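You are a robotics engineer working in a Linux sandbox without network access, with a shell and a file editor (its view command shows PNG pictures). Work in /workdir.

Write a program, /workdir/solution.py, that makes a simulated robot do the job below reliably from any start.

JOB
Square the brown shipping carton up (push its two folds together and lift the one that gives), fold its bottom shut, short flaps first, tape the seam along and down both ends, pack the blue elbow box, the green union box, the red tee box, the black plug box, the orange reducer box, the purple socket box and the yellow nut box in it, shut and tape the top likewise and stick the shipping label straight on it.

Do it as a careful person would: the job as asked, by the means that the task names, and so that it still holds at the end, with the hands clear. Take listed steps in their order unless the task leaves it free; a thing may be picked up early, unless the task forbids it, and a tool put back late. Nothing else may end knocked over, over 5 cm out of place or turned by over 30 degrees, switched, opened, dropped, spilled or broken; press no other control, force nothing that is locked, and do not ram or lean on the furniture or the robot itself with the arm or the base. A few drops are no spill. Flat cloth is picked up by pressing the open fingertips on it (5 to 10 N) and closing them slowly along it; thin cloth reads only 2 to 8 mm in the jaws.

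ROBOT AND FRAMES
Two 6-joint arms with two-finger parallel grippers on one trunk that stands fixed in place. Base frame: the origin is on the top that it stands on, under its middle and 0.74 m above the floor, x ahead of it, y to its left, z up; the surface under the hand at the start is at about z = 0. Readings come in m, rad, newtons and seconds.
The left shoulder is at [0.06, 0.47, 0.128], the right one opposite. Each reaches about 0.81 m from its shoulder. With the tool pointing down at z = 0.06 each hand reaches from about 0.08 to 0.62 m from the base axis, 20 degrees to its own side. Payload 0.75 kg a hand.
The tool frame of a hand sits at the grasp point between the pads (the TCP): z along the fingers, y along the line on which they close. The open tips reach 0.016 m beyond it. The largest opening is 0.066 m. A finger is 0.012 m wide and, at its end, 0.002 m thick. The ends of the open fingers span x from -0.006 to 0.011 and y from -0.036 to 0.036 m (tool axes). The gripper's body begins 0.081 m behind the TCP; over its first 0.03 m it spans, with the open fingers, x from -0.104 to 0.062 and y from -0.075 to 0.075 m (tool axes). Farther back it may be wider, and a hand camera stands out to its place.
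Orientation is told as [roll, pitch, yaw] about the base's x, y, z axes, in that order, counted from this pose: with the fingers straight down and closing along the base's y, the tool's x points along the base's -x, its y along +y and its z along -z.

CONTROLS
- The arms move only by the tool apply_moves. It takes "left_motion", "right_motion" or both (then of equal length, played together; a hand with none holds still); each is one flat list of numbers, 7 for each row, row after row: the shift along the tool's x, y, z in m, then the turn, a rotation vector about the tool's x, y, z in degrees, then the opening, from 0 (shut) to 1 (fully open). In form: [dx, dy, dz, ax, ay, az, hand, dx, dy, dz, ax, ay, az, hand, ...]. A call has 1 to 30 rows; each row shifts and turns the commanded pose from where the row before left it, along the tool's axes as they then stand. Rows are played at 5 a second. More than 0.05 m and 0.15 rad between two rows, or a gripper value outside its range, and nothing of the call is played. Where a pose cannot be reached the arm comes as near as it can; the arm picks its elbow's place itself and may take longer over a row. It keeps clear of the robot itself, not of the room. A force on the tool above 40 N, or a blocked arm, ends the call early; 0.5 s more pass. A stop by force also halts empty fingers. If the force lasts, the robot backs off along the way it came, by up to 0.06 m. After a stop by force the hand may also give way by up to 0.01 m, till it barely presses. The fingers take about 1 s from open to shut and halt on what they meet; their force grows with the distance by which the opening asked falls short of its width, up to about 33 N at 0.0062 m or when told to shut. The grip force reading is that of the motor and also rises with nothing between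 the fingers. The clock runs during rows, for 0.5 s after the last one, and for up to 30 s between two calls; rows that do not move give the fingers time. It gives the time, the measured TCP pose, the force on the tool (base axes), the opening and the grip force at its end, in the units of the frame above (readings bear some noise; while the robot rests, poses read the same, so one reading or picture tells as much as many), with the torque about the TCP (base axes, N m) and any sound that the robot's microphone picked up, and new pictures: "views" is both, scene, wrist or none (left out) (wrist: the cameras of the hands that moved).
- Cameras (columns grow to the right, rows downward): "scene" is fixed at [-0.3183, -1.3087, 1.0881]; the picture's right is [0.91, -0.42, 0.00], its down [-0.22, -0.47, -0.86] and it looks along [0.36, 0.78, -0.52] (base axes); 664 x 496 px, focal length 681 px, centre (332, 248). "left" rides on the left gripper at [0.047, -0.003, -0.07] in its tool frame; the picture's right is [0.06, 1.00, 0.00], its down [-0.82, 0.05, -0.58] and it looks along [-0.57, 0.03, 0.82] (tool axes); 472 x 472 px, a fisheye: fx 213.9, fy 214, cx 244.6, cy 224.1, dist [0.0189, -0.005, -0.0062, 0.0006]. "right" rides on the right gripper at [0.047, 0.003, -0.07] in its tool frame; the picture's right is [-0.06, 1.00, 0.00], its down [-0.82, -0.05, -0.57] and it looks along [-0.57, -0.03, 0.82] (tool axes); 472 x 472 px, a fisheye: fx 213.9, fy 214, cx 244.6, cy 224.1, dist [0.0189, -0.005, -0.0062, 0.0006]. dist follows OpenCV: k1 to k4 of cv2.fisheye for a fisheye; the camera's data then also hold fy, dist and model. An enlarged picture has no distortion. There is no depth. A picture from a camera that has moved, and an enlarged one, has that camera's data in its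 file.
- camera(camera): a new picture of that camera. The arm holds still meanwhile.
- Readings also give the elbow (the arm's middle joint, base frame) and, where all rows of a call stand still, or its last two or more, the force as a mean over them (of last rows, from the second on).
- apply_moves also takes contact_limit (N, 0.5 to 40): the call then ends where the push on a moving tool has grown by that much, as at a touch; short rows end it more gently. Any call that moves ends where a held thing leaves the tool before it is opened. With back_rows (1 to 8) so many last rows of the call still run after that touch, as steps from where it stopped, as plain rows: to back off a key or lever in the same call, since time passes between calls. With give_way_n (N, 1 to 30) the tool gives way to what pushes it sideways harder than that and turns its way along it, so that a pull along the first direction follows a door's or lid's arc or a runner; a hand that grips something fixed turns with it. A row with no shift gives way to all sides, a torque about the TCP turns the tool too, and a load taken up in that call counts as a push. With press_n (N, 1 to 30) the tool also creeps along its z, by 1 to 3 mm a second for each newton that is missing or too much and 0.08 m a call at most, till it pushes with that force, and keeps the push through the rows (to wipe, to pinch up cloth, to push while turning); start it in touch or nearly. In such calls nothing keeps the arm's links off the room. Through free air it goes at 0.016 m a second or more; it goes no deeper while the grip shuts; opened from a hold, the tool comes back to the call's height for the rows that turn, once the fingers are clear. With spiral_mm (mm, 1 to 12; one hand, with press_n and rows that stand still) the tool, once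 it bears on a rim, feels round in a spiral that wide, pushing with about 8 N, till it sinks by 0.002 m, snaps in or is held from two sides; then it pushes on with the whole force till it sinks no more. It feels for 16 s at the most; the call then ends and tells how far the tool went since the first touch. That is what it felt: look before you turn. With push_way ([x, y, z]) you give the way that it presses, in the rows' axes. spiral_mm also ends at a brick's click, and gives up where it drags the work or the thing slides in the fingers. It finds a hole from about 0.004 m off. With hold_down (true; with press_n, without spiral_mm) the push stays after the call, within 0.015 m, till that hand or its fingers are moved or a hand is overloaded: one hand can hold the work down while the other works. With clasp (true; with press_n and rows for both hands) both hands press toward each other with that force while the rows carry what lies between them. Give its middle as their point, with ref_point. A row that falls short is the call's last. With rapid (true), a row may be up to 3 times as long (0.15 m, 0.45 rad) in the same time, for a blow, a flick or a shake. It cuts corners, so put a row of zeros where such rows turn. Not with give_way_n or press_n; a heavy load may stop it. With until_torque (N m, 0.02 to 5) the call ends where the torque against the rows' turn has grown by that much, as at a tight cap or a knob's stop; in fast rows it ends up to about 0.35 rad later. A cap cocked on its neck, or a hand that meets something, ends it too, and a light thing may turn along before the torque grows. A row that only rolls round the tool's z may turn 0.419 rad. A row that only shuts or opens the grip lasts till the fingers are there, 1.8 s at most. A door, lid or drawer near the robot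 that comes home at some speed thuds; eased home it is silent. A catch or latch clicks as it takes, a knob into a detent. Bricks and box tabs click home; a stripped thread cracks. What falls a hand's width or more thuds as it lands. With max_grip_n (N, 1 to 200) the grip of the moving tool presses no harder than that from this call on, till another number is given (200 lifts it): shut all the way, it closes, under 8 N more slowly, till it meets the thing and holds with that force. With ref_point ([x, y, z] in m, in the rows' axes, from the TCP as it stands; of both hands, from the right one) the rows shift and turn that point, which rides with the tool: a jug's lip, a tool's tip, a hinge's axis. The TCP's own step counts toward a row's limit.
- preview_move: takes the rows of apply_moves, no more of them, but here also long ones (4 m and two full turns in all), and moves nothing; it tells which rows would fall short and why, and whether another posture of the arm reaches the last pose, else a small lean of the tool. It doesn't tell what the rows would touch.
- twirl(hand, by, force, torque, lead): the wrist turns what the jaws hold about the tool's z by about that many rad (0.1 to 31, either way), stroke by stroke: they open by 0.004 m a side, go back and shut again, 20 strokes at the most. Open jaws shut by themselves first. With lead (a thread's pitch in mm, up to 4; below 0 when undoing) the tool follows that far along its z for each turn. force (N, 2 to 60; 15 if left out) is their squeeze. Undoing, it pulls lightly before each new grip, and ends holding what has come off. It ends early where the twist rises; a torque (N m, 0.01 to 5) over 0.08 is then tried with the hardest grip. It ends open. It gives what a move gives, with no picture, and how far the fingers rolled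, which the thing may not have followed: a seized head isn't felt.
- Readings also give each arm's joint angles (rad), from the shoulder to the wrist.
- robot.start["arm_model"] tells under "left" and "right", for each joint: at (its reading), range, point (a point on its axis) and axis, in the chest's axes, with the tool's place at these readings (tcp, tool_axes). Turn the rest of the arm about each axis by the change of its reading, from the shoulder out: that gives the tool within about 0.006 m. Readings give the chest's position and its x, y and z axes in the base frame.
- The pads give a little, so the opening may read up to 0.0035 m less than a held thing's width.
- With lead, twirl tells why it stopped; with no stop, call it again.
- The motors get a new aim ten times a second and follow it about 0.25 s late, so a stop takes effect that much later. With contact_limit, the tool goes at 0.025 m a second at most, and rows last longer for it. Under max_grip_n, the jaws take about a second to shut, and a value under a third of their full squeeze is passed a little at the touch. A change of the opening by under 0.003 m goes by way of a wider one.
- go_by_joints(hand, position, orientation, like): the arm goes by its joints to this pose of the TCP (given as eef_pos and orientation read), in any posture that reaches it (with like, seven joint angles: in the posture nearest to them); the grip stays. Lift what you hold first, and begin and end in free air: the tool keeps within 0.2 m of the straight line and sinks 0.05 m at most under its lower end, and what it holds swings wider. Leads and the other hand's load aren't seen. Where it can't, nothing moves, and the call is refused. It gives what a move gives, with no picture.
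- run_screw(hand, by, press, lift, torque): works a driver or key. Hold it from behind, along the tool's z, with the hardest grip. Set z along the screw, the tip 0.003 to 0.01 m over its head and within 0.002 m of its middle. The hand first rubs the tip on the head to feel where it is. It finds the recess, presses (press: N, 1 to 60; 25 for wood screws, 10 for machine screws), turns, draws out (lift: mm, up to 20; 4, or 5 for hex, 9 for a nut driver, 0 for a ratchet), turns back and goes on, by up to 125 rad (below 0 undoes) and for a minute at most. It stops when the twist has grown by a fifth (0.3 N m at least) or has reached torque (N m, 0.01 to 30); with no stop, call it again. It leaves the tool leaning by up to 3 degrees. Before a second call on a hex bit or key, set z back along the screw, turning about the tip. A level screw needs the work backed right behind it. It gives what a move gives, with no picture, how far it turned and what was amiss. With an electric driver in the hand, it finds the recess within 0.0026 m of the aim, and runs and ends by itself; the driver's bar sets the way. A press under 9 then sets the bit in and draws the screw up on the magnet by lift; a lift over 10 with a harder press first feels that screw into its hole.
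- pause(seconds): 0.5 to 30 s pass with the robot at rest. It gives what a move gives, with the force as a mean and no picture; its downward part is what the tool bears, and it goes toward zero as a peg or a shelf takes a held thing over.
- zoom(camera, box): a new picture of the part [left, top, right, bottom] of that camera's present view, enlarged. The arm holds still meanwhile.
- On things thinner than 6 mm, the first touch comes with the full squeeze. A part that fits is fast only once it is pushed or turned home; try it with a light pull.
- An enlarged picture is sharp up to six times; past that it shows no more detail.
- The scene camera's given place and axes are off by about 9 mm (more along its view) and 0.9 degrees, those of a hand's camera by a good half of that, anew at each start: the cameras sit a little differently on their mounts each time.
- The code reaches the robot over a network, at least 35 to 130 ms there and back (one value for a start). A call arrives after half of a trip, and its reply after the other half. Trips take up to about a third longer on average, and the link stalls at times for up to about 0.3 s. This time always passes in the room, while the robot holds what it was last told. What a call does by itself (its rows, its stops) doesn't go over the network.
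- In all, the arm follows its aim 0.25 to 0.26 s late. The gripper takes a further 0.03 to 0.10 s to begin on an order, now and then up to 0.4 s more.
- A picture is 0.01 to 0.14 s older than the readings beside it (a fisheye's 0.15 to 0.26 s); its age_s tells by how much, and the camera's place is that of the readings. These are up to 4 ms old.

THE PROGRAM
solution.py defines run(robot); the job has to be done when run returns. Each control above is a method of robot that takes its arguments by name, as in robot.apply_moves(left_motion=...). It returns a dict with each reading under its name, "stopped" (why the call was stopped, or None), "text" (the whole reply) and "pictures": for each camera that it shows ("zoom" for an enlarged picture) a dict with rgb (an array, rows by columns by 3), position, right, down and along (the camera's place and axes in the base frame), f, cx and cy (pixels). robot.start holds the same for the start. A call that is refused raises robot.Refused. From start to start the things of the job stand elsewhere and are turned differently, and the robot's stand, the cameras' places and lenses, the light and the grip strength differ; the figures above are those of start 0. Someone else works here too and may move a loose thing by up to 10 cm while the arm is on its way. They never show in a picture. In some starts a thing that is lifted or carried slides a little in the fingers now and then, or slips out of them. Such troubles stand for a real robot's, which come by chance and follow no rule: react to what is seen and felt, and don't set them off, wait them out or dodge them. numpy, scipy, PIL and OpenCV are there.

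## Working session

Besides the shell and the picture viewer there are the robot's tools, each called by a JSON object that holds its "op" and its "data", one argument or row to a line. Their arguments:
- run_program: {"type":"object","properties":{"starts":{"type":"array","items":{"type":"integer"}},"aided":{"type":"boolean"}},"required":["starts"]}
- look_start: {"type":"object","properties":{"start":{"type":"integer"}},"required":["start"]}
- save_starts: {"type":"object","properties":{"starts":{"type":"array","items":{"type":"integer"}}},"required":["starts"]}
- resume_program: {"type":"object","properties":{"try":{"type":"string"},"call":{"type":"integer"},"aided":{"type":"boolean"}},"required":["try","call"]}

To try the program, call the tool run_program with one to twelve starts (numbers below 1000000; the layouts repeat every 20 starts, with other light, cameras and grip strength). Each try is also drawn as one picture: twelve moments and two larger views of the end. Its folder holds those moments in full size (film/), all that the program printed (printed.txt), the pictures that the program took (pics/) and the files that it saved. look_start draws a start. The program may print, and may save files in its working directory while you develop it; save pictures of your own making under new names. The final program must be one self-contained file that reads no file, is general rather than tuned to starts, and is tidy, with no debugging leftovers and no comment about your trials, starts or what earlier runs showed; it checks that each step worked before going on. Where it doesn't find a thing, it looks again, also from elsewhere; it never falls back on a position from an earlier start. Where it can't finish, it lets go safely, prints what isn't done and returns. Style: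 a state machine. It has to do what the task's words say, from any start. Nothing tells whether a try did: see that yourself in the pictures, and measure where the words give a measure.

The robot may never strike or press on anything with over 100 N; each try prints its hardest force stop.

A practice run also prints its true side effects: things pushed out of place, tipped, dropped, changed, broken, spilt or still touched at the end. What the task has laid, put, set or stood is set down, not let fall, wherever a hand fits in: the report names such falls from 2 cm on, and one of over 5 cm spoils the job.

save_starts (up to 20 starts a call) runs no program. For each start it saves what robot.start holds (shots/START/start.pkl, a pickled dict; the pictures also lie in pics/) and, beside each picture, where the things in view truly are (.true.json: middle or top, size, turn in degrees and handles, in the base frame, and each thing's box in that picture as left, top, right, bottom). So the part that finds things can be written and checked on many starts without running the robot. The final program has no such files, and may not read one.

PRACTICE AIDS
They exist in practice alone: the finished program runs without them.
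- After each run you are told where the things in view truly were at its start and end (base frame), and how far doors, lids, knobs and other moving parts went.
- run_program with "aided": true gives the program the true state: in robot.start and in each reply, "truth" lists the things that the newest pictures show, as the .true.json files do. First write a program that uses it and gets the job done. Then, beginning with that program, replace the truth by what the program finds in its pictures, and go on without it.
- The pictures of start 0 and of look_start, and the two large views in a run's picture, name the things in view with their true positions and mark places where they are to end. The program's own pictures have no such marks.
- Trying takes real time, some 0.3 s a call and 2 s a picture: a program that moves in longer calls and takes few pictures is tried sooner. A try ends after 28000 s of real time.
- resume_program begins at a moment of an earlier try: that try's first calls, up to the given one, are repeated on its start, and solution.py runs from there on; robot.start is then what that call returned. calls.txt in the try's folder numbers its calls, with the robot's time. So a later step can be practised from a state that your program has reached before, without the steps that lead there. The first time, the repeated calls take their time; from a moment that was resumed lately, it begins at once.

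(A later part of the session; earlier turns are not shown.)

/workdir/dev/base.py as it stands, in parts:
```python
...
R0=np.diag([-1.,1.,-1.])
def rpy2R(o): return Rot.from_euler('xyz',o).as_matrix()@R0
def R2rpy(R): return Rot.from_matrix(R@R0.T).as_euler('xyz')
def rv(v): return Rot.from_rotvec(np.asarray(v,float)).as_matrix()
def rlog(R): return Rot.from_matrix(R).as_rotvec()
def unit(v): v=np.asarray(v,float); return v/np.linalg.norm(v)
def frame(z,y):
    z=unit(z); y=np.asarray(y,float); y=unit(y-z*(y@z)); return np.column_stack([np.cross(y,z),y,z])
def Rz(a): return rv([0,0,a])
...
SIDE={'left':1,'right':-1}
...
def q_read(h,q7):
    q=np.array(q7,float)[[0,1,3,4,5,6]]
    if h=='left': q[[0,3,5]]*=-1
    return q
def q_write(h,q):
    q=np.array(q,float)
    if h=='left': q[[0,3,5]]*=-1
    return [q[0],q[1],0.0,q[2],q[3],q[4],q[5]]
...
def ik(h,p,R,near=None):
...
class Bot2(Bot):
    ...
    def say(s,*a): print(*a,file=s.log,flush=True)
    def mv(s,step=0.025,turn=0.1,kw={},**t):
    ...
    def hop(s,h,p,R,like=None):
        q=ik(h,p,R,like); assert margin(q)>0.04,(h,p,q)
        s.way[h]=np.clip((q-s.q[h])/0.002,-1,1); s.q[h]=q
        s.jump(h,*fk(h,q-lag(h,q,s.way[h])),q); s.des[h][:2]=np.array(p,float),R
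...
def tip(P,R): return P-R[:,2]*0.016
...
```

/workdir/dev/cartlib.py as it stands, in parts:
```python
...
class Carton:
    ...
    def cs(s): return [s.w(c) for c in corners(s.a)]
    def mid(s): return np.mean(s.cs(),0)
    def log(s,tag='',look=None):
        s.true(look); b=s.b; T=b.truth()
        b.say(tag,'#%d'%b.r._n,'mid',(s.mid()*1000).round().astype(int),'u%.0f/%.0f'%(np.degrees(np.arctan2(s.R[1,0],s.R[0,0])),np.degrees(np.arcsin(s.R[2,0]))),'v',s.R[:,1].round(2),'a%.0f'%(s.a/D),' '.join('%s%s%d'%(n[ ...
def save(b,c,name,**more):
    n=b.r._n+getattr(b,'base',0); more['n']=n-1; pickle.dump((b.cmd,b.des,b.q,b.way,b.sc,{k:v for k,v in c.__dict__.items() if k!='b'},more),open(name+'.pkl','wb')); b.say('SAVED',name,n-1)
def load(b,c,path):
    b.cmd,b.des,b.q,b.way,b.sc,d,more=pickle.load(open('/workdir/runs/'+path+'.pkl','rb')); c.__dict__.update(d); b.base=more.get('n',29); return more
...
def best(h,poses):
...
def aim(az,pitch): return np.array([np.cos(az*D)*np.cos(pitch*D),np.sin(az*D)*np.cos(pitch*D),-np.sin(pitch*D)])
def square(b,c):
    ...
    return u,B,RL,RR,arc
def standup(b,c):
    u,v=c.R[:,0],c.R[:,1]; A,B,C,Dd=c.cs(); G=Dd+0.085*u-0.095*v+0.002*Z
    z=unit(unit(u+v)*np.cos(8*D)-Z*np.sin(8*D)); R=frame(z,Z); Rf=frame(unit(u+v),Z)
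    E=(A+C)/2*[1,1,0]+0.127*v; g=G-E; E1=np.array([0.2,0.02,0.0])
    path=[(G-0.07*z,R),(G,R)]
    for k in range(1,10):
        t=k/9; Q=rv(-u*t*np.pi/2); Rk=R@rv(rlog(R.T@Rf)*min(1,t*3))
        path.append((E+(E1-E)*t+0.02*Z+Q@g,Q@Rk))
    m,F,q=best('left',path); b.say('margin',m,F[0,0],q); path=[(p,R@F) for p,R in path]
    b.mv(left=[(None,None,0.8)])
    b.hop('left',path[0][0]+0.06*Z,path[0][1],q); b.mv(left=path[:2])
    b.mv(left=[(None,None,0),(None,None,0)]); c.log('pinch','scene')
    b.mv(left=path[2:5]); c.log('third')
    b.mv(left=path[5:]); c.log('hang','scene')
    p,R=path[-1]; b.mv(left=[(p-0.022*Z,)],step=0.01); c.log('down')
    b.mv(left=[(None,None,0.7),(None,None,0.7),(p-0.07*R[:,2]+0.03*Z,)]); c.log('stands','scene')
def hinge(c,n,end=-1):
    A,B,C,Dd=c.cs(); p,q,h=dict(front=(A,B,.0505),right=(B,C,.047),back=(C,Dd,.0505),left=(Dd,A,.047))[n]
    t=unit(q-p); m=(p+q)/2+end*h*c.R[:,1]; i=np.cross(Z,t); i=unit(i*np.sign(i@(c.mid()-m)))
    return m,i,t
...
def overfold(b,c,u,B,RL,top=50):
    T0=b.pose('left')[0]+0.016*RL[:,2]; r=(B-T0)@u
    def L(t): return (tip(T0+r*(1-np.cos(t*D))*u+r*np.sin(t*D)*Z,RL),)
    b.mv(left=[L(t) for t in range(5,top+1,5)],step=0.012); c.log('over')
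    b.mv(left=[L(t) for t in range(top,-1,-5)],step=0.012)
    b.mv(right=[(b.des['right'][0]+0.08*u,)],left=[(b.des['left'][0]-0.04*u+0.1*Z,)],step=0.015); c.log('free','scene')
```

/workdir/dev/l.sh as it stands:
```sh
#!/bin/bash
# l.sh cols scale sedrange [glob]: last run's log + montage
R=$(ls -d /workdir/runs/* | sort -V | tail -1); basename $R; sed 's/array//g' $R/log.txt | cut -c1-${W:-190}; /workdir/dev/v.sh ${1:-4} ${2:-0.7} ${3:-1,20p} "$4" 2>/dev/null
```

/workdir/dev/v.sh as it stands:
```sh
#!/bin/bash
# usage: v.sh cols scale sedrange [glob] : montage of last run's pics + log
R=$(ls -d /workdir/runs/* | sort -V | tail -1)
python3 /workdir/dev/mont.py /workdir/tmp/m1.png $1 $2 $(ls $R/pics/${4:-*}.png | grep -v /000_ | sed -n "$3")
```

View /workdir/tmp/m1.png

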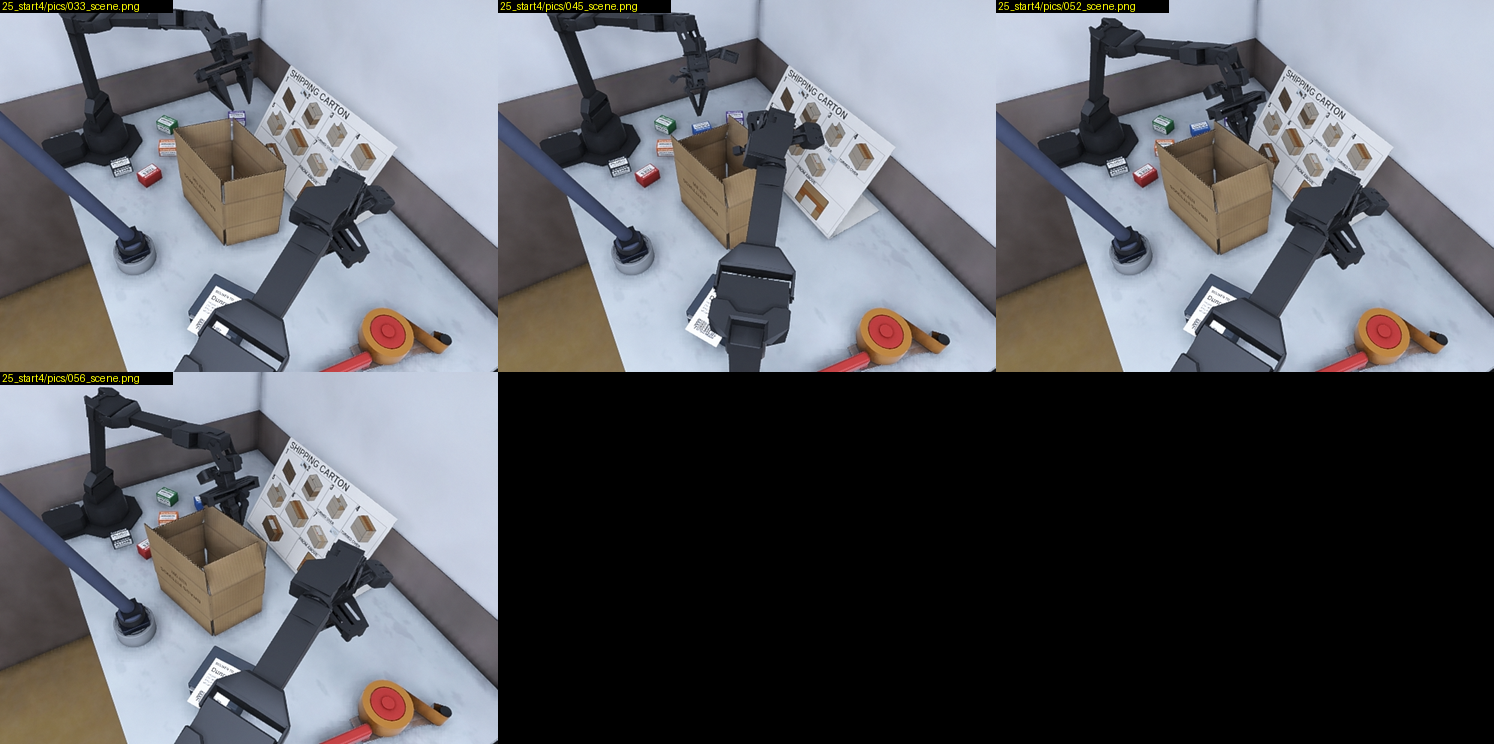

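```bash
cd /workdir
python3 - <<'E'
s=open('dev/cartlib.py').read()
a=s.index('def standup'); b=s.index('def hinge')
new='''def standup(b,c,az=-45,to=(0.30,0.01,0)):
    u,v=c.R[:,0],c.R[:,1]; A,B,C,Dd=c.cs(); G=Dd+0.085*u-0.095*v+0.002*Z
    z=unit(unit(u+v)*np.cos(8*D)-Z*np.sin(8*D)); R=frame(z,Z); Rf=frame(unit(u+v),Z)
    m=(A+C)/2; E=m*[1,1,0]+0.127*v; g=G-E; d=az*D-np.arctan2(u[1],u[0])
    E1=np.array(to)-Rz(d)@v*m[2]
    path=[(G-0.07*z,R),(G,R)]
    for k in range(1,10):
        t=k/9; Q=Rz(d*t)@rv(-u*t*np.pi/2); Rk=R@rv(rlog(R.T@Rf)*min(1,t*3))
        path.append((E+(E1-E)*t+0.02*Z+Q@g,Q@Rk))
    m,F,q=best('left',path); b.say('margin',m,F[0,0],q); path=[(p,R@F) for p,R in path]
    b.mv(left=[(None,None,0.8)])
    b.hop('left',path[0][0]+0.06*Z,path[0][1],q); b.mv(left=path[:2])
    b.mv(left=[(None,None,0),(None,None,0)]); c.log('pinch')
    b.mv(left=path[2:]); c.log('hang','scene')
    p,R=path[-1]; b.mv(left=[(p-0.022*Z,)],step=0.01); c.log('down')
    b.mv(left=[(None,None,0.7),(None,None,0.7),(p-0.07*R[:,2]+0.03*Z,)]); c.log('stands','scene')
class End:
    def __init__(s,m,e1,h,zh,pitch=40):
        k=1 if h=='left' else -1; s.s=k*e1; s.w=np.cross(Z,s.s); s.O=m*[1,1,0]-0.112*s.s-0.077*s.w+zh*Z; s.F=np.eye(3); s.p=pitch*D
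    def P(s,x): return s.O+x[0]*s.s+x[1]*s.w+x[2]*Z
    def pose(s,x,psi,g,which=1):
        z=s.s*np.cos(s.p)-Z*np.sin(s.p); n=s.s*np.sin(s.p)+Z*np.cos(s.p); y=-s.w*np.cos(psi*D)+n*np.sin(psi*D)
        return (s.P(x)-0.016*z+which*y*(g/2+0.0015),frame(z,y)@s.F,g/0.066)
def arcpt(f,r,off): return r*np.sin(f*D)-off*np.cos(f*D),r*np.cos(f*D)+off*np.sin(f*D)
'''
open('dev/cartlib.py','w').write(s[:a]+new+s[b:])
E
cat > dev/e11.py <<'E'
def close(b,c,zh=0.174):
    m=c.mid(); e1=unit(c.R[:,0]*[1,1,0]); E={h:End(m,e1,h,zh) for h in SIDE}; G=0.066
    def short(h,f,off=0.005,up=0): s,z=arcpt(f,0.05,off); return E[h].pose((s,0.042,z+up),25,G)
    def long_(h,f,psi,g,s=0.07,r=0.042): w,z=arcpt(f,r,0.005); return E[h].pose((s,w,z+0.0037),psi,g,-1)
    b.mv(left=[(None,None,1)],right=[(None,None,1)])
    for h in SIDE:
        P=[short(h,0,0.05,0.05),short(h,0),short(h,90),E[h].pose((0.05,0.042,0.005),60,0.045),long_(h,90,0,G)]
        mg,E[h].F,q=best(h,[p[:2] for p in P]); b.say(h,mg,E[h].F[0,0],q)
        b.hop(h,*short(h,0,0.05,0.05)[:2],q)
    b.mv(**{h:[short(h,0,0.04)] for h in SIDE})
    for fs in ((0,),(15,30),(45,60),(75,),(92,)):
        b.mv(**{h:[short(h,f) for f in fs] for h in SIDE},step=0.01); c.log(fs[-1],'scene' if fs[-1] in(30,92) else None)
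    s,z=arcpt(92,0.05,0.005)
    for psi,g in ((40,0.06),(50,0.054),(60,0.046)):
        b.mv(right=[E['right'].pose((s,0.042,z),psi,g)],step=0.01); c.log('roll%d'%psi,'scene' if psi==60 else None)
    sB=s+0.049*np.sin(60*D)*np.sin(40*D)
    for f,psi,g in ((45,35,0.055),(60,15,0.06),(75,0,0.06),(92,0,0.06),(92,0,0.005)):
        b.mv(right=[long_('right',f,psi,g,sB)],step=0.01); c.log('R%d'%f,'scene' if g<0.01 else None)
    for f,psi in ((-10,10),(15,0),(45,0),(70,0),(92,0)):
        b.mv(left=[long_('left',f,psi,G,0.06)],step=0.01); c.log('L%d'%f,'scene' if f==92 else None)
    p,R,g=b.des['right']; b.mv(right=[(p+0.05*Z-0.03*R[:,2],)]); c.log('held','scene')
def run(robot):
    b=Bot2(robot); c=Carton(b)
    u,B,RL,RR,arc=square(b,c); overfold(b,c,u,B,RL)
    b.hop('right',np.array([0.3,-0.33,0.25]),R0)
    standup(b,c); save(b,c,'up')
    close(b,c); save(b,c,'shut')
E
cat dev/base.py dev/cartlib.py dev/e11.py > solution.py
```

```text
(no output)
```

{"op": "run_program", "data": {
  "starts": [4],
  "aided": true
}}

```text
start 4: the program crashed; ended at 53 s after 27 calls; force stops 0; side effects: none; picture: runs/026_start4/film.png
truly, at the start (base frame, m): brown shipping carton middle [0.308, 0.052, 0.002], turned -83.0 degrees; blue elbow box middle [0.357, 0.365, 0.018], turned 173.0 degrees; brown shipping carton inside top [0.263, 0.047, 0.079], turned -83.0 degrees; green union box middle [0.259, 0.45, 0.018], turned -59.0 degrees; red tee box middle [0.125, 0.249, 0.018], turned -162.0 degrees; black plug box middle [0.062, 0.328, 0.018], turned -2.0 degrees; orange reducer box middle [0.221, 0.338, 0.018], turned -26.0 degrees; purple socket box middle [0.484, 0.371, 0.018], turned -23.0 degrees; yellow nut box middle [0.349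, 0.243, 0.018], turned 74.0 degrees; shipping label middle [0.102, -0.268, 0.075], turned -58.0 degrees; red tape gun middle [0.375, -0.471, 0.029], turned -7.0 degrees; label feeder middle [0.124, -0.254, 0.038], turned -58.0 degrees; brown shipping carton right wall middle [0.329, -0.132, 0.004], turned to 2.0 degrees (shut 90.0, open 0.0); brown shipping carton right top flap middle [0.413, -0.122, 0.004], turned to -0.0 degrees (shut 90.0, open 0.0); brown shipping carton right bottom flap middle [0.245, -0.141, 0.004], turned to -0.0 degrees (shut 90.0, open 0.0); brown shipping carton back wall middle [0.325, -0.097, 0.011], turned to 178.0 degrees (shut 90.0, open 0.0)
truly, at the end (base frame, m): brown shipping carton middle [0.236, -0.031, 0.127], turned -44.0 degrees; blue elbow box middle [0.357, 0.365, 0.018], turned 173.0 degrees; green union box middle [0.259, 0.45, 0.018], turned -59.0 degrees; red tee box middle [0.125, 0.249, 0.018], turned -162.0 degrees; black plug box middle [0.062, 0.328, 0.018], turned -2.0 degrees; orange reducer box middle [0.221, 0.338, 0.018], turned -26.0 degrees; purple socket box middle [0.484, 0.371, 0.018], turned -23.0 degrees; yellow nut box middle [0.349, 0.243, 0.018], turned 74.0 degrees; shipping label middle [0.102, -0.268, 0.075], turned -58.0 degrees; brown shipping carton left bottom flap middle [0.224, 0.083, 0.211], turned to 0.7 degrees (shut 90.0, open 0.0); brown shipping carton front bottom flap middle [0.236, -0.031, 0.215], turned to 0.1 degrees (shut 90.0, open 0.0); brown shipping carton left wall middle [0.224, 0.084, 0.127], turned to 71.7 degrees (shut 90.0, open 0.0); brown shipping carton back bottom flap middle [0.372, 0.041, 0.215], turned to -0.6 degrees (shut 90.0, open 0.0); brown shipping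 carton left top flap middle [0.224, 0.084, 0.042], turned to 0.0 degrees (shut 90.0, open 0.0); brown shipping carton right bottom flap middle [0.383, -0.073, 0.211], turned to -0.0 degrees (shut 90.0, open 0.0); red tape gun middle [0.375, -0.471, 0.029], turned -7.0 degrees
truly, parts that move: brown shipping carton right wall turns from 90 (shut) to 0 (open) degrees: 2 at the start, 2 to 132.2 on the way, 71.7 at the end; brown shipping carton right top flap turns from 90 (shut) to 0 (open) degrees: -0 at the start, -0 to -0 on the way, -0 at the end; brown shipping carton right bottom flap turns from 90 (shut) to 0 (open) degrees: -0 at the start, -0 to -0 on the way, -0 at the end; brown shipping carton back wall turns from 90 (shut) to 0 (open) degrees: 178 at the start, 47.8 to 178 on the way, 108.3 at the end; brown shipping carton left wall turns from 90 (shut) to 0 (open) degrees: 2 at the start, 2 to 132.2 on the way, 71.7 at the end; brown shipping carton left bottom flap turns from 90 (shut) to 0 (open) degrees: 0 at the start, 0 to 0.7 on the way, 0.7 at the end; brown shipping carton left top flap turns from 90 (shut) to 0 (open) degrees: 0 at the start, 0 to 0 on the way, 0 at the end; brown shipping carton front bottom flap turns from 90 (shut) to 0 (open) degrees: 0 at the start, 0 to 0.2 on the way, 0.1 at the end
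Traceback (most recent call last):
  File "solution.py", line 314, in run
    close(b,c); save(b,c,'shut')
    ~~~~~^^^^^
  File "solution.py", line 295, in close
    mg,E[h].F,q=best(h,[p[:2] for p in P]); b.say(h,mg,E[h].F[0,0],q)
                ~~~~^^^^^^^^^^^^^^^^^^^^^^
  File "solution.py", line 226, in best
    return max(out,key=lambda t:t[0])
ValueError: max() iterable argument is empty
```

```bash
cd /workdir; dev/l.sh 3 0.75 '3,12p' | tail -n +6
```

```text
margin 0.7247939448359952 1.0 [-1.7668  0.0881  2.3812  1.8735  1.161  -0.9267]
pinch #21 mid [307  39  73] u-84/0 v [ 0.99  0.11 -0.  ] a68 bB-3 | l[ 1 -4  1] F[0 7 3] r[ 1 -1  3] F[ 4  3 -2] 
hang #23 mid [303   5 142] u-44/-1 v [ 0.    0.02 -1.  ] a73 bB-1 | l[ 1 -1 -3] F[  8 -15   3] r[ 1 -2  4] F[ 1  1 -5] 
down #24 mid [303   5 127] u-44/-0 v [-0.  0. -1.] a72  | l[2 0 2] F[ 1 -1  9] r[ 1 -2  4] F[ 3  1 -3] 
stands #26 mid [304   5 127] u-44/0 v [ 0.  0. -1.] a72  | l[-1  1 -2] F[ 1  0 -8] r[ 1 -2  5] F[ 2  1 -3] 
SAVED up 25
left 0.6457163807580966 1.0 [-1.6738 -0.2221  1.826   0.7643  1.0514  1.5789]
```

View /workdir/tmp/m1.png

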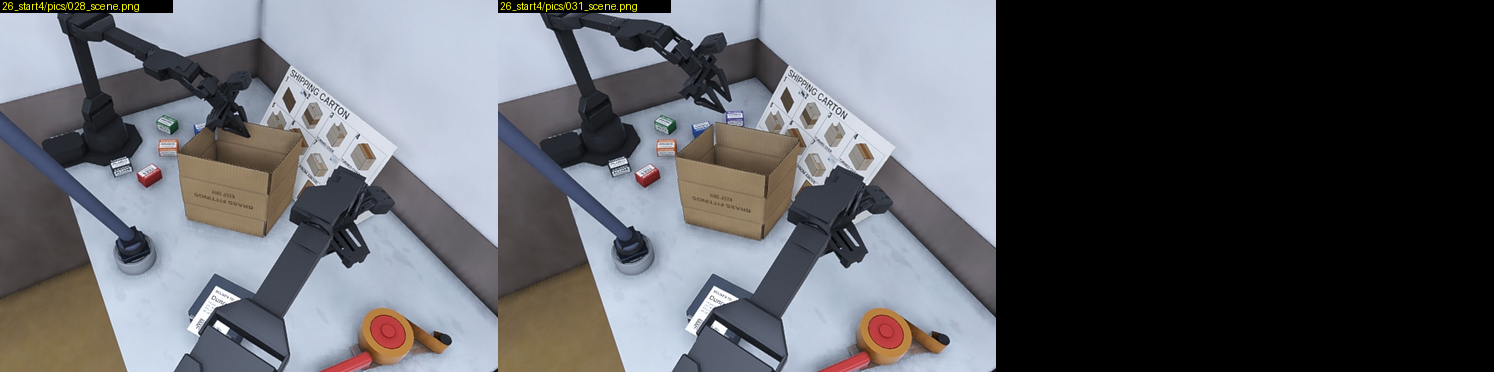

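```bash
cd /workdir; cat > dev/mock.py <<'E'
import pickle,sys,os
os.chdir('/workdir/tmp')
src=open('/workdir/solution.py').read(); exec(src)
class Mock:
    def __init__(s):
        s.start=pickle.load(open('/workdir/shots/4/start.pkl','rb')); s.s=dict(s.start); s.s['truth']=[]; s.s['stopped']=None; s.s['text']=''; s._n=0
    def set(s,h,p,R,like=None):
        q=ik(h,p,R,q_read(h,like or s.s[h+'_joint angles'])); s.s[h+'_eef_pos']=list(p); s.s[h+'_orientation']=list(R2rpy(R)); s.s[h+'_joint angles']=q_write(h,q)
    def apply_moves(s,**k):
        for h in SIDE:
            m=k.get(h+'_motion')
            for r in np.reshape(m or [],(-1,7)):
                p,R=np.array(s.s[h+'_eef_pos']),rpy2R(s.s[h+'_orientation']); s.set(h,p+R@r[:3],R@rv(r[3:6]*D))
        s._n+=1; return dict(s.s)
    def go_by_joints(s,hand,position,orientation,like): s.set(hand,np.array(position),rpy2R(orientation),like); return dict(s.s)
    def camera(s,**k): return dict(s.s)
    pause=camera
def standing(b,m,az,a=90,up=-1):
    c=Carton(b); u=aim(az,0); v=Z*up; c.R=np.column_stack([u,v,np.cross(u,v)]); c.a=a*D; c.p=np.zeros(3); c.p=np.array(m)-c.mid(); return c
Carton.true=lambda s,look=None:s
Carton.log=lambda s,*a:None
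Bot2.say=lambda s,*a:print(*a)
E
sed -i 's/def standup(b,c,az=-45,to=(0.30,0.01,0))/def standup(b,c,az=-60,to=(0.29,0.0,0))/' dev/cartlib.py
sed -i 's/short(h,0,0.05,0.05)/short(h,0,0.04,0.035)/g' dev/e11.py
cat dev/base.py dev/cartlib.py dev/e11.py > solution.py
cat > tmp/t.py <<'E'
exec(open('/workdir/dev/mock.py').read())
b=Bot2(Mock()); c=standing(b,(0.29,0,0.127),-60,72); close(b,c)
E
python3 tmp/t.py
```

```text
left 0.4366343679491239 -1.0 [-1.492  -0.4008  2.0338  0.5034  0.7523 -1.1159]
right 0.48726655349074677 1.0 [0.492  0.5414 0.8469 0.8841 1.7117 1.255 ]
```

{"op": "run_program", "data": {
  "starts": [4],
  "aided": true
}}

```text
start 4: the program ran to its end; ended at 79 s after 54 calls; force stops 0; side effects: order carton left bottom is still touched; order carton back bottom is still touched; order carton front bottom is still touched; order carton right bottom is still touched; picture: runs/027_start4/film.png
truly, at the start (base frame, m): brown shipping carton middle [0.308, 0.052, 0.002], turned -83.0 degrees; blue elbow box middle [0.357, 0.365, 0.018], turned 173.0 degrees; brown shipping carton inside top [0.263, 0.047, 0.079], turned -83.0 degrees; green union box middle [0.259, 0.45, 0.018], turned -59.0 degrees; red tee box middle [0.125, 0.249, 0.018], turned -162.0 degrees; black plug box middle [0.062, 0.328, 0.018], turned -2.0 degrees; orange reducer box middle [0.221, 0.338, 0.018], turned -26.0 degrees; purple socket box middle [0.484, 0.371, 0.018], turned -23.0 degrees; yellow nut box middle [0.349, 0.243, 0.018], turned 74.0 degrees; shipping label middle [0.102, -0.268, 0.075], turned -58.0 degrees; red tape gun middle [0.375, -0.471, 0.029], turned -7.0 degrees; label feeder middle [0.124, -0.254, 0.038], turned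 -58.0 degrees; brown shipping carton right wall middle [0.329, -0.132, 0.004], turned to 2.0 degrees (shut 90.0, open 0.0); brown shipping carton right top flap middle [0.413, -0.122, 0.004], turned to -0.0 degrees (shut 90.0, open 0.0); brown shipping carton right bottom flap middle [0.245, -0.141, 0.004], turned to -0.0 degrees (shut 90.0, open 0.0); brown shipping carton back wall middle [0.325, -0.097, 0.011], turned to 178.0 degrees (shut 90.0, open 0.0)
truly, at the end (base frame, m): brown shipping carton middle [0.239, -0.06, 0.132], turned -77.0 degrees; blue elbow box middle [0.357, 0.365, 0.018], turned 173.0 degrees; brown shipping carton inside top [0.305, -0.041, 0.188], turned -77.0 degrees; green union box middle [0.259, 0.45, 0.018], turned -59.0 degrees; red tee box middle [0.125, 0.249, 0.018], turned -162.0 degrees; black plug box middle [0.062, 0.328, 0.018], turned -2.0 degrees; orange reducer box middle [0.221, 0.338, 0.018], turned -26.0 degrees; purple socket box middle [0.484, 0.371, 0.018], turned -23.0 degrees; yellow nut box middle [0.349, 0.243, 0.018], turned 74.0 degrees; shipping label middle [0.102, -0.268, 0.075], turned -58.0 degrees; brown shipping carton back bottom flap middle [0.376, -0.025, 0.244], turned to -6.6 degrees (shut 90.0, open 0.0); brown shipping carton left bottom flap middle [0.282, 0.037, 0.208], turned to 52.9 degrees (shut 90.0, open 0.0); brown shipping carton front bottom flap middle [0.225, -0.057, 0.22], turned to 2.3 degrees (shut 90.0, open 0.0); brown shipping carton right bottom flap middle [0.32, -0.12, 0.216], turned to 57.2 degrees (shut 90.0, open 0.0); brown shipping carton back wall middle [0.387, -0.028, 0.156], turned to 91.6 degrees (shut 90.0, open 0.0); brown shipping carton left wall middle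 [0.288, 0.065, 0.137], turned to 88.4 degrees (shut 90.0, open 0.0)
truly, parts that move: brown shipping carton right wall turns from 90 (shut) to 0 (open) degrees: 2 at the start, 2 to 132.1 on the way, 95 at the end; brown shipping carton right top flap turns from 90 (shut) to 0 (open) degrees: -0 at the start, -0 to -0 on the way, -0 at the end; brown shipping carton right bottom flap turns from 90 (shut) to 0 (open) degrees: -0 at the start, -0 to 60.4 on the way, 57.2 at the end; brown shipping carton back wall turns from 90 (shut) to 0 (open) degrees: 178 at the start, 47.9 to 178 on the way, 91.6 at the end; brown shipping carton left wall turns from 90 (shut) to 0 (open) degrees: 2 at the start, 2 to 132.1 on the way, 88.4 at the end; brown shipping carton left bottom flap turns from 90 (shut) to 0 (open) degrees: 0 at the start, 0 to 59 on the way, 52.9 at the end; brown shipping carton left top flap turns from 90 (shut) to 0 (open) degrees: 0 at the start, 0 to 0 on the way, 0 at the end; brown shipping carton front bottom flap turns from 90 (shut) to 0 (open) degrees: 0 at the start, -11.1 to 3.4 on the way, 2.3 at the end
```

```bash
cd /workdir; dev/l.sh 3 0.75 '5,12p' | tail -n +10
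```

```text
stands #26 mid [294  -7 127] u-59/-0 v [ 0.  0. -1.] a71  | l[ 0  2 -2] F[ 0  0 -8] r[ 1 -2  5] F[ 3  2 -1] 
SAVED up 25
left 0.44798490241695577 -1.0 [-1.4958 -0.3639  2.0039  0.5269  0.7575 -1.1503]
right 0.44634522104647134 1.0 [0.479  0.5777 0.7848 0.8904 1.7527 1.255 ]
0 #31 mid [296 -10 127] u-59/-0 v [-0. -0. -1.] a80 lB2 rB4 | l[-2  0  1] F[-4 12 -5] r[ 2 -3 -2] F[23 11  5] 
30 #33 mid [296 -10 126] u-57/0 v [ 0.  0. -1.] a104 lB11 rB11 | l[-1  0  3] F[-5 14 -2] r[ 4 -6  1] F[11  2  9] 
60 #34 mid [298 -11 126] u-55/0 v [ 0.  0. -1.] a103 bB-6 fB-6 lB34 rB32 | l[ 1 -1 11] F[-6 16  5] r[ 5 -7  5] F[ 6 -3 12] 
75 #35 mid [299 -11 126] u-54/0 v [ 0.  0. -1.] a102 bB-8 fB-8 lB43 rB45 | l[ 0  0 18] F[-4  4 19] r[ 4 -4  9] F[ 9 -2 16] 
92 #37 mid [299 -11 126] u-53/0 v [ 0.  0. -1.] a99 bB-8 fB-11 lB50 rB56 | l[-2  0 29] F[-6  8 25] r[ 5 -3 15] F[17  4 22] 
roll40 #38 mid [298 -16 126] u-52/0 v [ 0. -0. -1.] a95 bB-2 fB-4 lB50 rB60 | l[-7 -4 28] F[-8  4 18] r[13 -6 12] F[28 10 11] 
roll50 #39 mid [292 -22 127] u-53/0 v [ 0.01 -0.   -1.  ] a94 bB-1 fB-3 lB51 rB60 | l[-12  -6  27] F[-12   3  18] r[17 -8 11] F[30 10 11] 
roll60 #41 mid [285 -28 126] u-57/0 v [ 0. -0. -1.] a95 bB-2 fB-4 lB51 rB58 | l[-14  -6  27] F[-13   3  19] r[ 20 -10  12] F[32  8 10] 
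R45 #42 mid [281 -31 126] u-60/0 v [ 0.01  0.   -1.  ] a97 bB-5 fB-7 lB53 rB58 | l[-14  -6  25] F[-12   3  18] r[20 -9 12] F[30  8  9] 
R60 #43 mid [279 -33 126] u-62/0 v [ 0.01  0.   -1.  ] a97 bB-5 fB-6 lB54 rB57 | l[-14  -6  25] F[-12   3  17] r[20 -9 15] F[28  7 12] 
R75 #44 mid [278 -35 126] u-63/0 v [ 0.01  0.   -1.  ] a96 bB-5 fB-5 lB54 rB55 | l[-14  -6  24] F[-12   3  17] r[17 -7 12] F[24  8  8] 
R92 #45 mid [277 -36 126] u-64/0 v [ 0.  0. -1.] a97 bB-5 fB-6 lB54 rB56 | l[-15  -7  24] F[-13   1  18] r[17 -5 23] F[28 10 16] 
R92 #47 mid [282 -37 126] u-63/0 v [-0. -0. -1.] a92 bB1 lB58 rB60 | l[-11  -6  22] F[-7  0 17] r[15 -6 17] F[ -3 -10   6] 
L-10 #48 mid [280 -37 127] u-63/0 v [-0.01 -0.   -1.  ] a91 bB1 fB3 lB47 rB60 | l[-9 -3 -1] F[-7 -2 -9] r[15 -6 17] F[-3 -9  8] 
L15 #49 mid [280 -36 128] u-64/-0 v [-0.02 -0.01 -1.  ] a91 bB2 fB3 lB46 rB60 | l[-21  -8   0] F[-13  -3  -9] r[16 -5 17] F[ 3 -3  9] 
L45 #50 mid [288 -32 126] u-68/-0 v [-0. -0. -1.] a91 bB2 fB3 lB46 rB60 | l[-29 -10   4] F[-16 -12   6] r[23 -7 18] F[ 8 -4  9] 
L70 #51 mid [289 -32 126] u-68/-0 v [-0. -0. -1.] a91 bB2 fB3 lB48 rB60 | l[-37 -16  17] F[-27  -5  20] r[24 -8 18] F[ 8 -3  9] 
L92 #53 mid [290 -32 126] u-68/0 v [-0. -0. -1.] a91 bB2 fB3 lB52 rB60 | l[-40 -20  29] F[-24  -8  25] r[24 -8 18] F[ 9 -3 10] 
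held #55 mid [313 -44 144] u-77/4 v [ 0.17 -0.03 -0.99] a88 bB-6 fB2 lB52 rB57 | l[-26 -15  27] F[-18  -5  21] r[ 24 -12 -19] F[  3   2 -21] 
SAVED shut 54
```

View /workdir/tmp/m1.png

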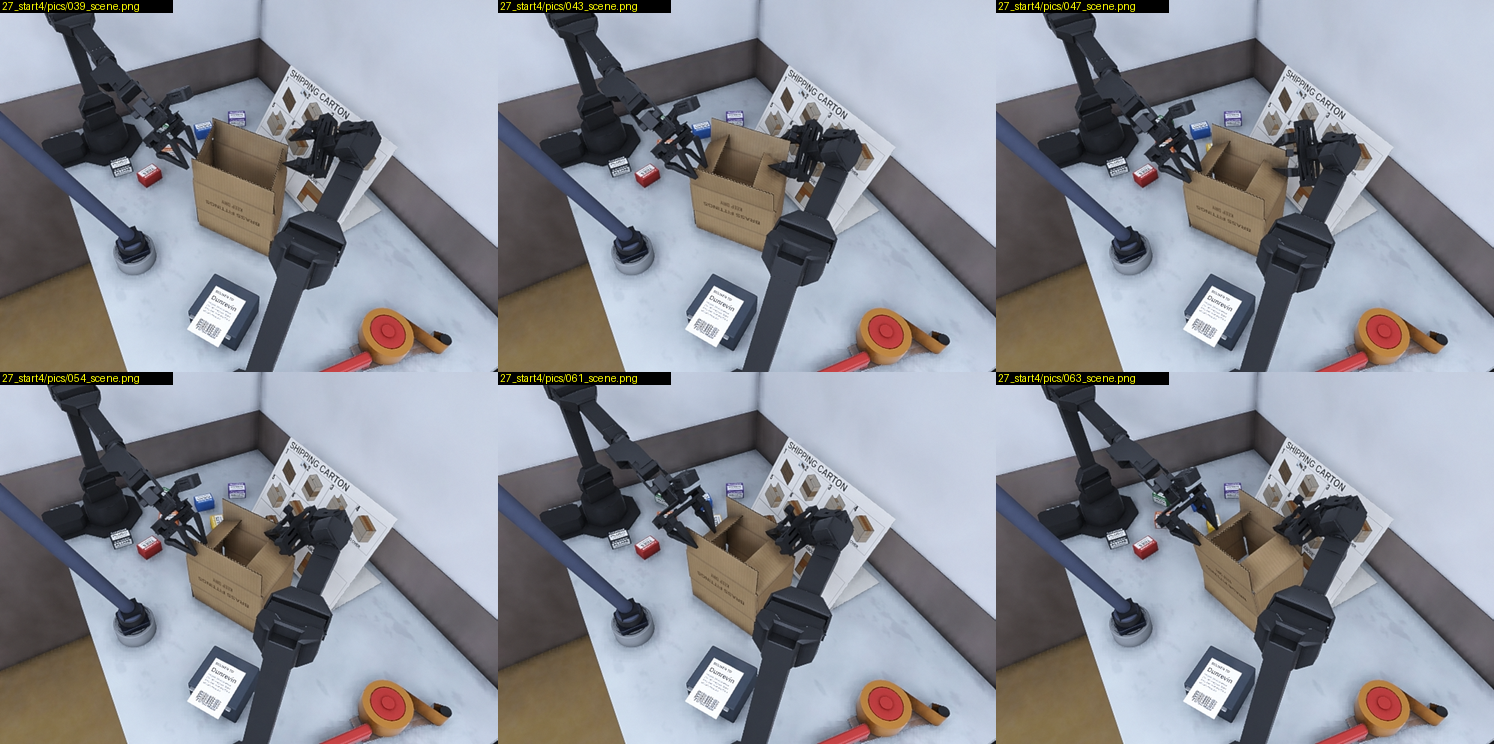

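```bash
cd /workdir; cat > dev/e12.py <<'E'
def run(robot):
    b=Bot2(robot); c=Carton(b)
    u,B,RL,RR,arc=square(b,c)
    T0=b.pose('left')[0]+0.016*RL[:,2]; r=(B-T0)@u; top=48
    def L(t): return (tip(T0+r*(1-np.cos(t*D))*u+r*np.sin(t*D)*Z,RL),)
    for hold in (0,30,0):
        b.mv(left=[L(t) for t in np.linspace(5,top,10)],step=0.012); c.log('over')
        if hold: b.last=robot.pause(seconds=hold); c.log('held')
        b.mv(left=[L(t) for t in np.linspace(top,0,10)],step=0.012)
        p=b.des['right'][0]; b.mv(right=[(p+0.06*u,)],step=0.015); c.log('free','scene')
        b.mv(right=[(p,)],step=0.015)
    b.mv(right=[(b.des['right'][0]+0.08*u,)],left=[(b.des['left'][0]-0.04*u+0.1*Z,)],step=0.015); c.log('free','scene')
    b.hop('right',np.array([0.3,-0.33,0.25]),R0)
    standup(b,c); save(b,c,'up')
    m=c.mid(); e1=unit(c.R[:,0]*[1,1,0]); E={h:End(m,e1,h,0.174,45) for h in SIDE}
    def short(h,f,off=0.005,up=0): s,z=arcpt(f,0.058,off); return E[h].pose((s,0.077-0.012,z+up),0,0.0)
    b.mv(left=[(None,None,0)],right=[(None,None,0)])
    for h in SIDE:
        mg,E[h].F,q=best(h,[p[:2] for p in [short(h,0,0.04,0.035),short(h,0),short(h,90)]]); b.hop(h,*short(h,0,0.04,0.035)[:2],q)
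    b.mv(**{h:[short(h,0,0.04)] for h in SIDE})
    for hold in (0,30,0):
        for fs in ((0,),(15,30),(45,60),(75,),(92,),(105,)):
            b.mv(**{h:[short(h,f) for f in fs] for h in SIDE},step=0.01); c.log(fs[-1],'scene' if fs[-1] in(30,105) and not hold else None)
        if hold: b.last=robot.pause(seconds=hold); c.log('held')
        for fs in ((90,75,60),(45,30,15,0)):
            b.mv(**{h:[short(h,f) for f in fs] for h in SIDE},step=0.01); c.log('back%d'%fs[-1])
E
cat dev/base.py dev/cartlib.py dev/e12.py > solution.py
```

```text
(no output)
```

{"op": "run_program", "data": {
  "starts": [4],
  "aided": true
}}

```text
start 4: the program ran to its end; ended at 176 s after 72 calls; force stops 0; side effects: none; picture: runs/028_start4/film.png
truly, at the start (base frame, m): brown shipping carton middle [0.308, 0.052, 0.002], turned -83.0 degrees; blue elbow box middle [0.357, 0.365, 0.018], turned 173.0 degrees; brown shipping carton inside top [0.263, 0.047, 0.079], turned -83.0 degrees; green union box middle [0.259, 0.45, 0.018], turned -59.0 degrees; red tee box middle [0.125, 0.249, 0.018], turned -162.0 degrees; black plug box middle [0.062, 0.328, 0.018], turned -2.0 degrees; orange reducer box middle [0.221, 0.338, 0.018], turned -26.0 degrees; purple socket box middle [0.484, 0.371, 0.018], turned -23.0 degrees; yellow nut box middle [0.349, 0.243, 0.018], turned 74.0 degrees; shipping label middle [0.102, -0.268, 0.075], turned -58.0 degrees; red tape gun middle [0.375, -0.471, 0.029], turned -7.0 degrees; label feeder middle [0.124, -0.254, 0.038], turned -58.0 degrees; brown shipping carton right wall middle [0.329, -0.132, 0.004], turned to 2.0 degrees (shut 90.0, open 0.0); brown shipping carton right top flap middle [0.413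, -0.122, 0.004], turned to -0.0 degrees (shut 90.0, open 0.0); brown shipping carton right bottom flap middle [0.245, -0.141, 0.004], turned to -0.0 degrees (shut 90.0, open 0.0); brown shipping carton back wall middle [0.325, -0.097, 0.011], turned to 178.0 degrees (shut 90.0, open 0.0)
truly, at the end (base frame, m): brown shipping carton middle [0.237, -0.052, 0.127], turned -56.0 degrees; blue elbow box middle [0.357, 0.365, 0.018], turned 173.0 degrees; brown shipping carton inside top [0.301, -0.009, 0.171], turned -56.0 degrees; green union box middle [0.259, 0.45, 0.018], turned -59.0 degrees; red tee box middle [0.125, 0.249, 0.018], turned -162.0 degrees; black plug box middle [0.062, 0.328, 0.018], turned -2.0 degrees; orange reducer box middle [0.221, 0.338, 0.018], turned -26.0 degrees; purple socket box middle [0.484, 0.371, 0.018], turned -23.0 degrees; yellow nut box middle [0.349, 0.243, 0.018], turned 74.0 degrees; shipping label middle [0.102, -0.268, 0.075], turned -58.0 degrees; brown shipping carton right bottom flap middle [0.349, -0.08, 0.198], turned to 48.7 degrees (shut 90.0, open 0.0); brown shipping carton left bottom flap middle [0.258, 0.051, 0.187], turned to 68.2 degrees (shut 90.0, open 0.0); brown shipping carton left wall middle [0.24, 0.081, 0.127], turned to 88.0 degrees (shut 90.0, open 0.0); brown shipping carton right wall middle [0.365, -0.104, 0.127], turned to 88.0 degrees (shut 90.0, open 0.0); brown shipping carton front bottom flap middle [0.237, -0.052, 0.215], turned to -0.6 degrees (shut 90.0, open 0.0); brown shipping carton back bottom flap middle [0.367, 0.03, 0.215], turned to -0.8 degrees (shut 90.0, open 0.0)
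truly, parts that move: brown shipping carton right wall turns from 90 (shut) to 0 (open) degrees: 2 at the start, 2 to 132.6 on the way, 88 at the end; brown shipping carton right top flap turns from 90 (shut) to 0 (open) degrees: -0 at the start, -0 to -0 on the way, -0 at the end; brown shipping carton right bottom flap turns from 90 (shut) to 0 (open) degrees: -0 at the start, -0 to 90.2 on the way, 48.7 at the end; brown shipping carton back wall turns from 90 (shut) to 0 (open) degrees: 178 at the start, 47.4 to 178 on the way, 96.2 at the end; brown shipping carton left wall turns from 90 (shut) to 0 (open) degrees: 2 at the start, 2 to 132.6 on the way, 88 at the end; brown shipping carton left bottom flap turns from 90 (shut) to 0 (open) degrees: 0 at the start, 0 to 113.9 on the way, 68.2 at the end; brown shipping carton left top flap turns from 90 (shut) to 0 (open) degrees: 0 at the start, 0 to 0 on the way, 0 at the end; brown shipping carton front bottom flap turns from 90 (shut) to 0 (open) degrees: 0 at the start, -0.6 to 0.3 on the way, -0.6 at the end
STOP stopped (left hand): the arm was blocked (upper arm on something outside); the commanded pose is now the measured one
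```

```bash
cd /workdir; dev/l.sh 3 0.75 '8,13p' | sed 's/v \[[^]]*\]//' | tail -n +3
```

```text
up #12 mid [309  51  79] u-83/-0  a81  | l[-1  1  3] F[-3  8 16] r[ 6 -2  8] F[ -6 -11   3] 
over #13 mid [313  17 158] u-84/-47  a130  | l[ 2  3 -2] F[-7 12 -5] r[3 0 7] F[-4 -8  3] 
free #16 mid [309  39  74] u-84/-0  a70  | l[1 2 0] F[ 1  1 10] r[-2  0  0] F[10 10  0] 
over #18 mid [313  18 158] u-85/-47  a130  | l[ 2  3 -2] F[-6 12 -5] r[1 2 7] F[-4 -8  5] 
held #19 mid [314  17 159] u-84/-48  a133  | l[ 2 -1  0] F[-2  5  1] r[2 4 7] F[-2 -3  7] 
free #22 mid [311  46  77] u-84/0  a76  | l[2 1 0] F[-2  3 12] r[ 0  0 -1] F[10  9 -1] 
over #24 mid [314  17 158] u-85/-47  a132  | l[ 0  1 -1] F[-8 10 -5] r[1 1 2] F[-6 -7  0] 
free #27 mid [311  52  79] u-84/-0  a88  | l[2 1 0] F[-1  1 11] r[-1  0  0] F[10 10 -1] 
free #30 mid [311  52  79] u-84/-0  a88  | l[ 1  2 -1] F[-1 -1 -8] r[-1 -1  0] F[12  9 -2] 
margin 0.6359806416574343 1.0 [-1.7934 -0.0029  2.47    1.8457  1.1794 -0.9184]
pinch #35 mid [308  44  78] u-82/-0  a83 bB-2 | l[ 1 -2  3] F[1 5 4] r[ 1 -1  3] F[ 5  4 -1] 
hang #37 mid [295  -5 143] u-59/-2  a85 bB-1 | l[ 1  1 -3] F[  9 -14   3] r[ 1 -1  4] F[ 4  3 -1] 
down #38 mid [297  -6 129] u-59/-1  a84  | l[3 1 3] F[ 2 -2 10] r[ 1 -1  4] F[5 3 1] 
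stands #40 mid [296  -5 127] u-59/-0  a84  | l[ 1 -1 -1] F[ 0 -1 -8] r[ 1 -1  4] F[4 3 0] 
SAVED up 39
0 #45 mid [298 -11 127] u-58/0  a84 lB5 rB4 | l[15 -6 -1] F[-6 11 -4] r[ 1 -2 -3] F[15  5  2] 
30 #47 mid [303 -17 128] u-57/1  a90 lB28 rB28 | l[15 -6 -2] F[-8 13 -3] r[ 6 -6 -3] F[ 4 -4  5] 
60 #48 mid [304 -16 126] u-56/-0  a91 lB59 rB52 | l[17 -6 -1] F[-8 14 -1] r[ 5 -4  0] F[ 6 -2  7] 
75 #49 mid [304 -16 126] u-56/0  a91 lB75 rB65 | l[17 -6  0] F[-2  1  7] r[ 4 -3  1] F[ 5 -2  7] 
92 #50 mid [304 -16 126] u-56/0  a91 lB87 rB80 | l[18 -6  6] F[-2  1 14] r[ 3 -2  2] F[5 0 8] 
105 #52 mid [305 -16 126] u-56/0  a91 lB88 rB90 | l[19 -7 18] F[-2 -3 24] r[2 0 4] F[ 4  0 10] 
back60 #53 mid [304 -15 127] u-56/0  a91 lB61 rB55 | l[17 -6 -3] F[ 1  0 -8] r[ 2 -2 -1] F[ 0  1 -7] 
back0 #54 mid [304 -16 127] u-56/0  a91 lB49 rB45 | l[17 -7 -4] F[  7 -12   3] r[ 0  0 -1] F[ 3  2 -6] 
0 #55 mid [304 -16 127] u-56/0  a91 lB49 rB45 | l[17 -7 -4] F[  6 -12   2] r[ 1 -1  0] F[ 6  5 -4] 
30 #56 mid [304 -16 127] u-56/0  a91 lB49 rB45 | l[17 -7 -2] F[-5 11 -4] r[ 0  0 -1] F[3 1 5] 
60 #57 mid [304 -15 127] u-56/0  a90 lB60 rB54 | l[18 -6 -2] F[-5 12 -3] r[ 1 -1  0] F[4 0 6] 
75 #58 mid [304 -16 126] u-56/0  a90 lB76 rB67 | l[19 -5  0] F[ 1 -2  8] r[ 0 -1  1] F[3 1 6] 
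92 #59 mid [305 -16 126] u-55/-0  a90 lB89 rB82 | l[19 -5  4] F[ 0  0 12] r[1 0 1] F[3 0 8] 
105 #60 mid [306 -14 126] u-55/-0  a89 lB107 rB84 | l[19 -6  1] F[ 1 -1  8] r[ 3  2 11] F[10  7 18] 
held #61 mid [306 -14 126] u-55/-0  a89 lB113 rB86 | l[18 -5 -5] F[0 2 3] r[3 1 9] F[ 2  0 10] 
back60 #62 mid [304 -14 127] u-56/0  a90 lB68 rB53 | l[18 -6 -5] F[ 0  1 -9] r[ 1 -2 -1] F[ 1  1 -7] 
back0 #63 mid [304 -14 127] u-56/0  a90 lB68 rB48 | l[17 -8 -3] F[  6 -12   3] r[ 0 -3  1] F[-2  0 -8] 
0 #64 mid [304 -14 127] u-56/0  a90 lB68 rB48 | l[17 -7 -3] F[  6 -12   2] r[ 0 -3  1] F[-1  0 -7] 
30 #66 mid [304 -14 127] u-56/0  a90 lB68 rB48 | l[18 -7 -1] F[-6 10 -4] r[ 0 -1 -2] F[2 0 6] 
60 #67 mid [303 -12 127] u-56/-0  a89 lB68 rB52 | l[20 -6 -2] F[-4 11 -4] r[1 0 1] F[3 0 6] 
75 #68 mid [303 -12 127] u-56/-0  a89 lB79 rB65 | l[19 -5 -2] F[ 1 -2  7] r[0 0 2] F[4 1 7] 
92 #69 mid [303 -13 126] u-56/-0  a88 lB89 rB79 | l[19 -5  5] F[-1  0 13] r[-1  0  3] F[3 2 7] 
105 #71 mid [304 -11 126] u-56/-0  a88 lB107 rB84 | l[19 -5  0] F[ 2 -3  8] r[ 2  3 10] F[10  6 16] 
back60 #72 mid [302 -11 127] u-56/0  a88 lB68 rB52 | l[17 -7 -5] F[ 1  0 -9] r[ 1 -2  0] F[-1  1 -8] 
back0 #73 mid [302 -11 127] u-56/0  a88 lB68 rB48 | l[18 -7 -5] F[  6 -11   2] r[ 1 -1  0] F[ 3  4 -5] 
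```

```bash
cd /workdir; sed -n 40,45p runs/028_start4/calls.txt | cut -c1-420; ls runs/028_start4
```

```text
40 107.3 s apply_moves
41 108.9 s go_by_joints
42 110.6 s go_by_joints
43 111.7 s apply_moves
44 113.1 s apply_moves
45 114.5 s apply_moves
calls.txt
film
film.png
log.txt
pics
printed.txt
solution.py
up.pkl
```

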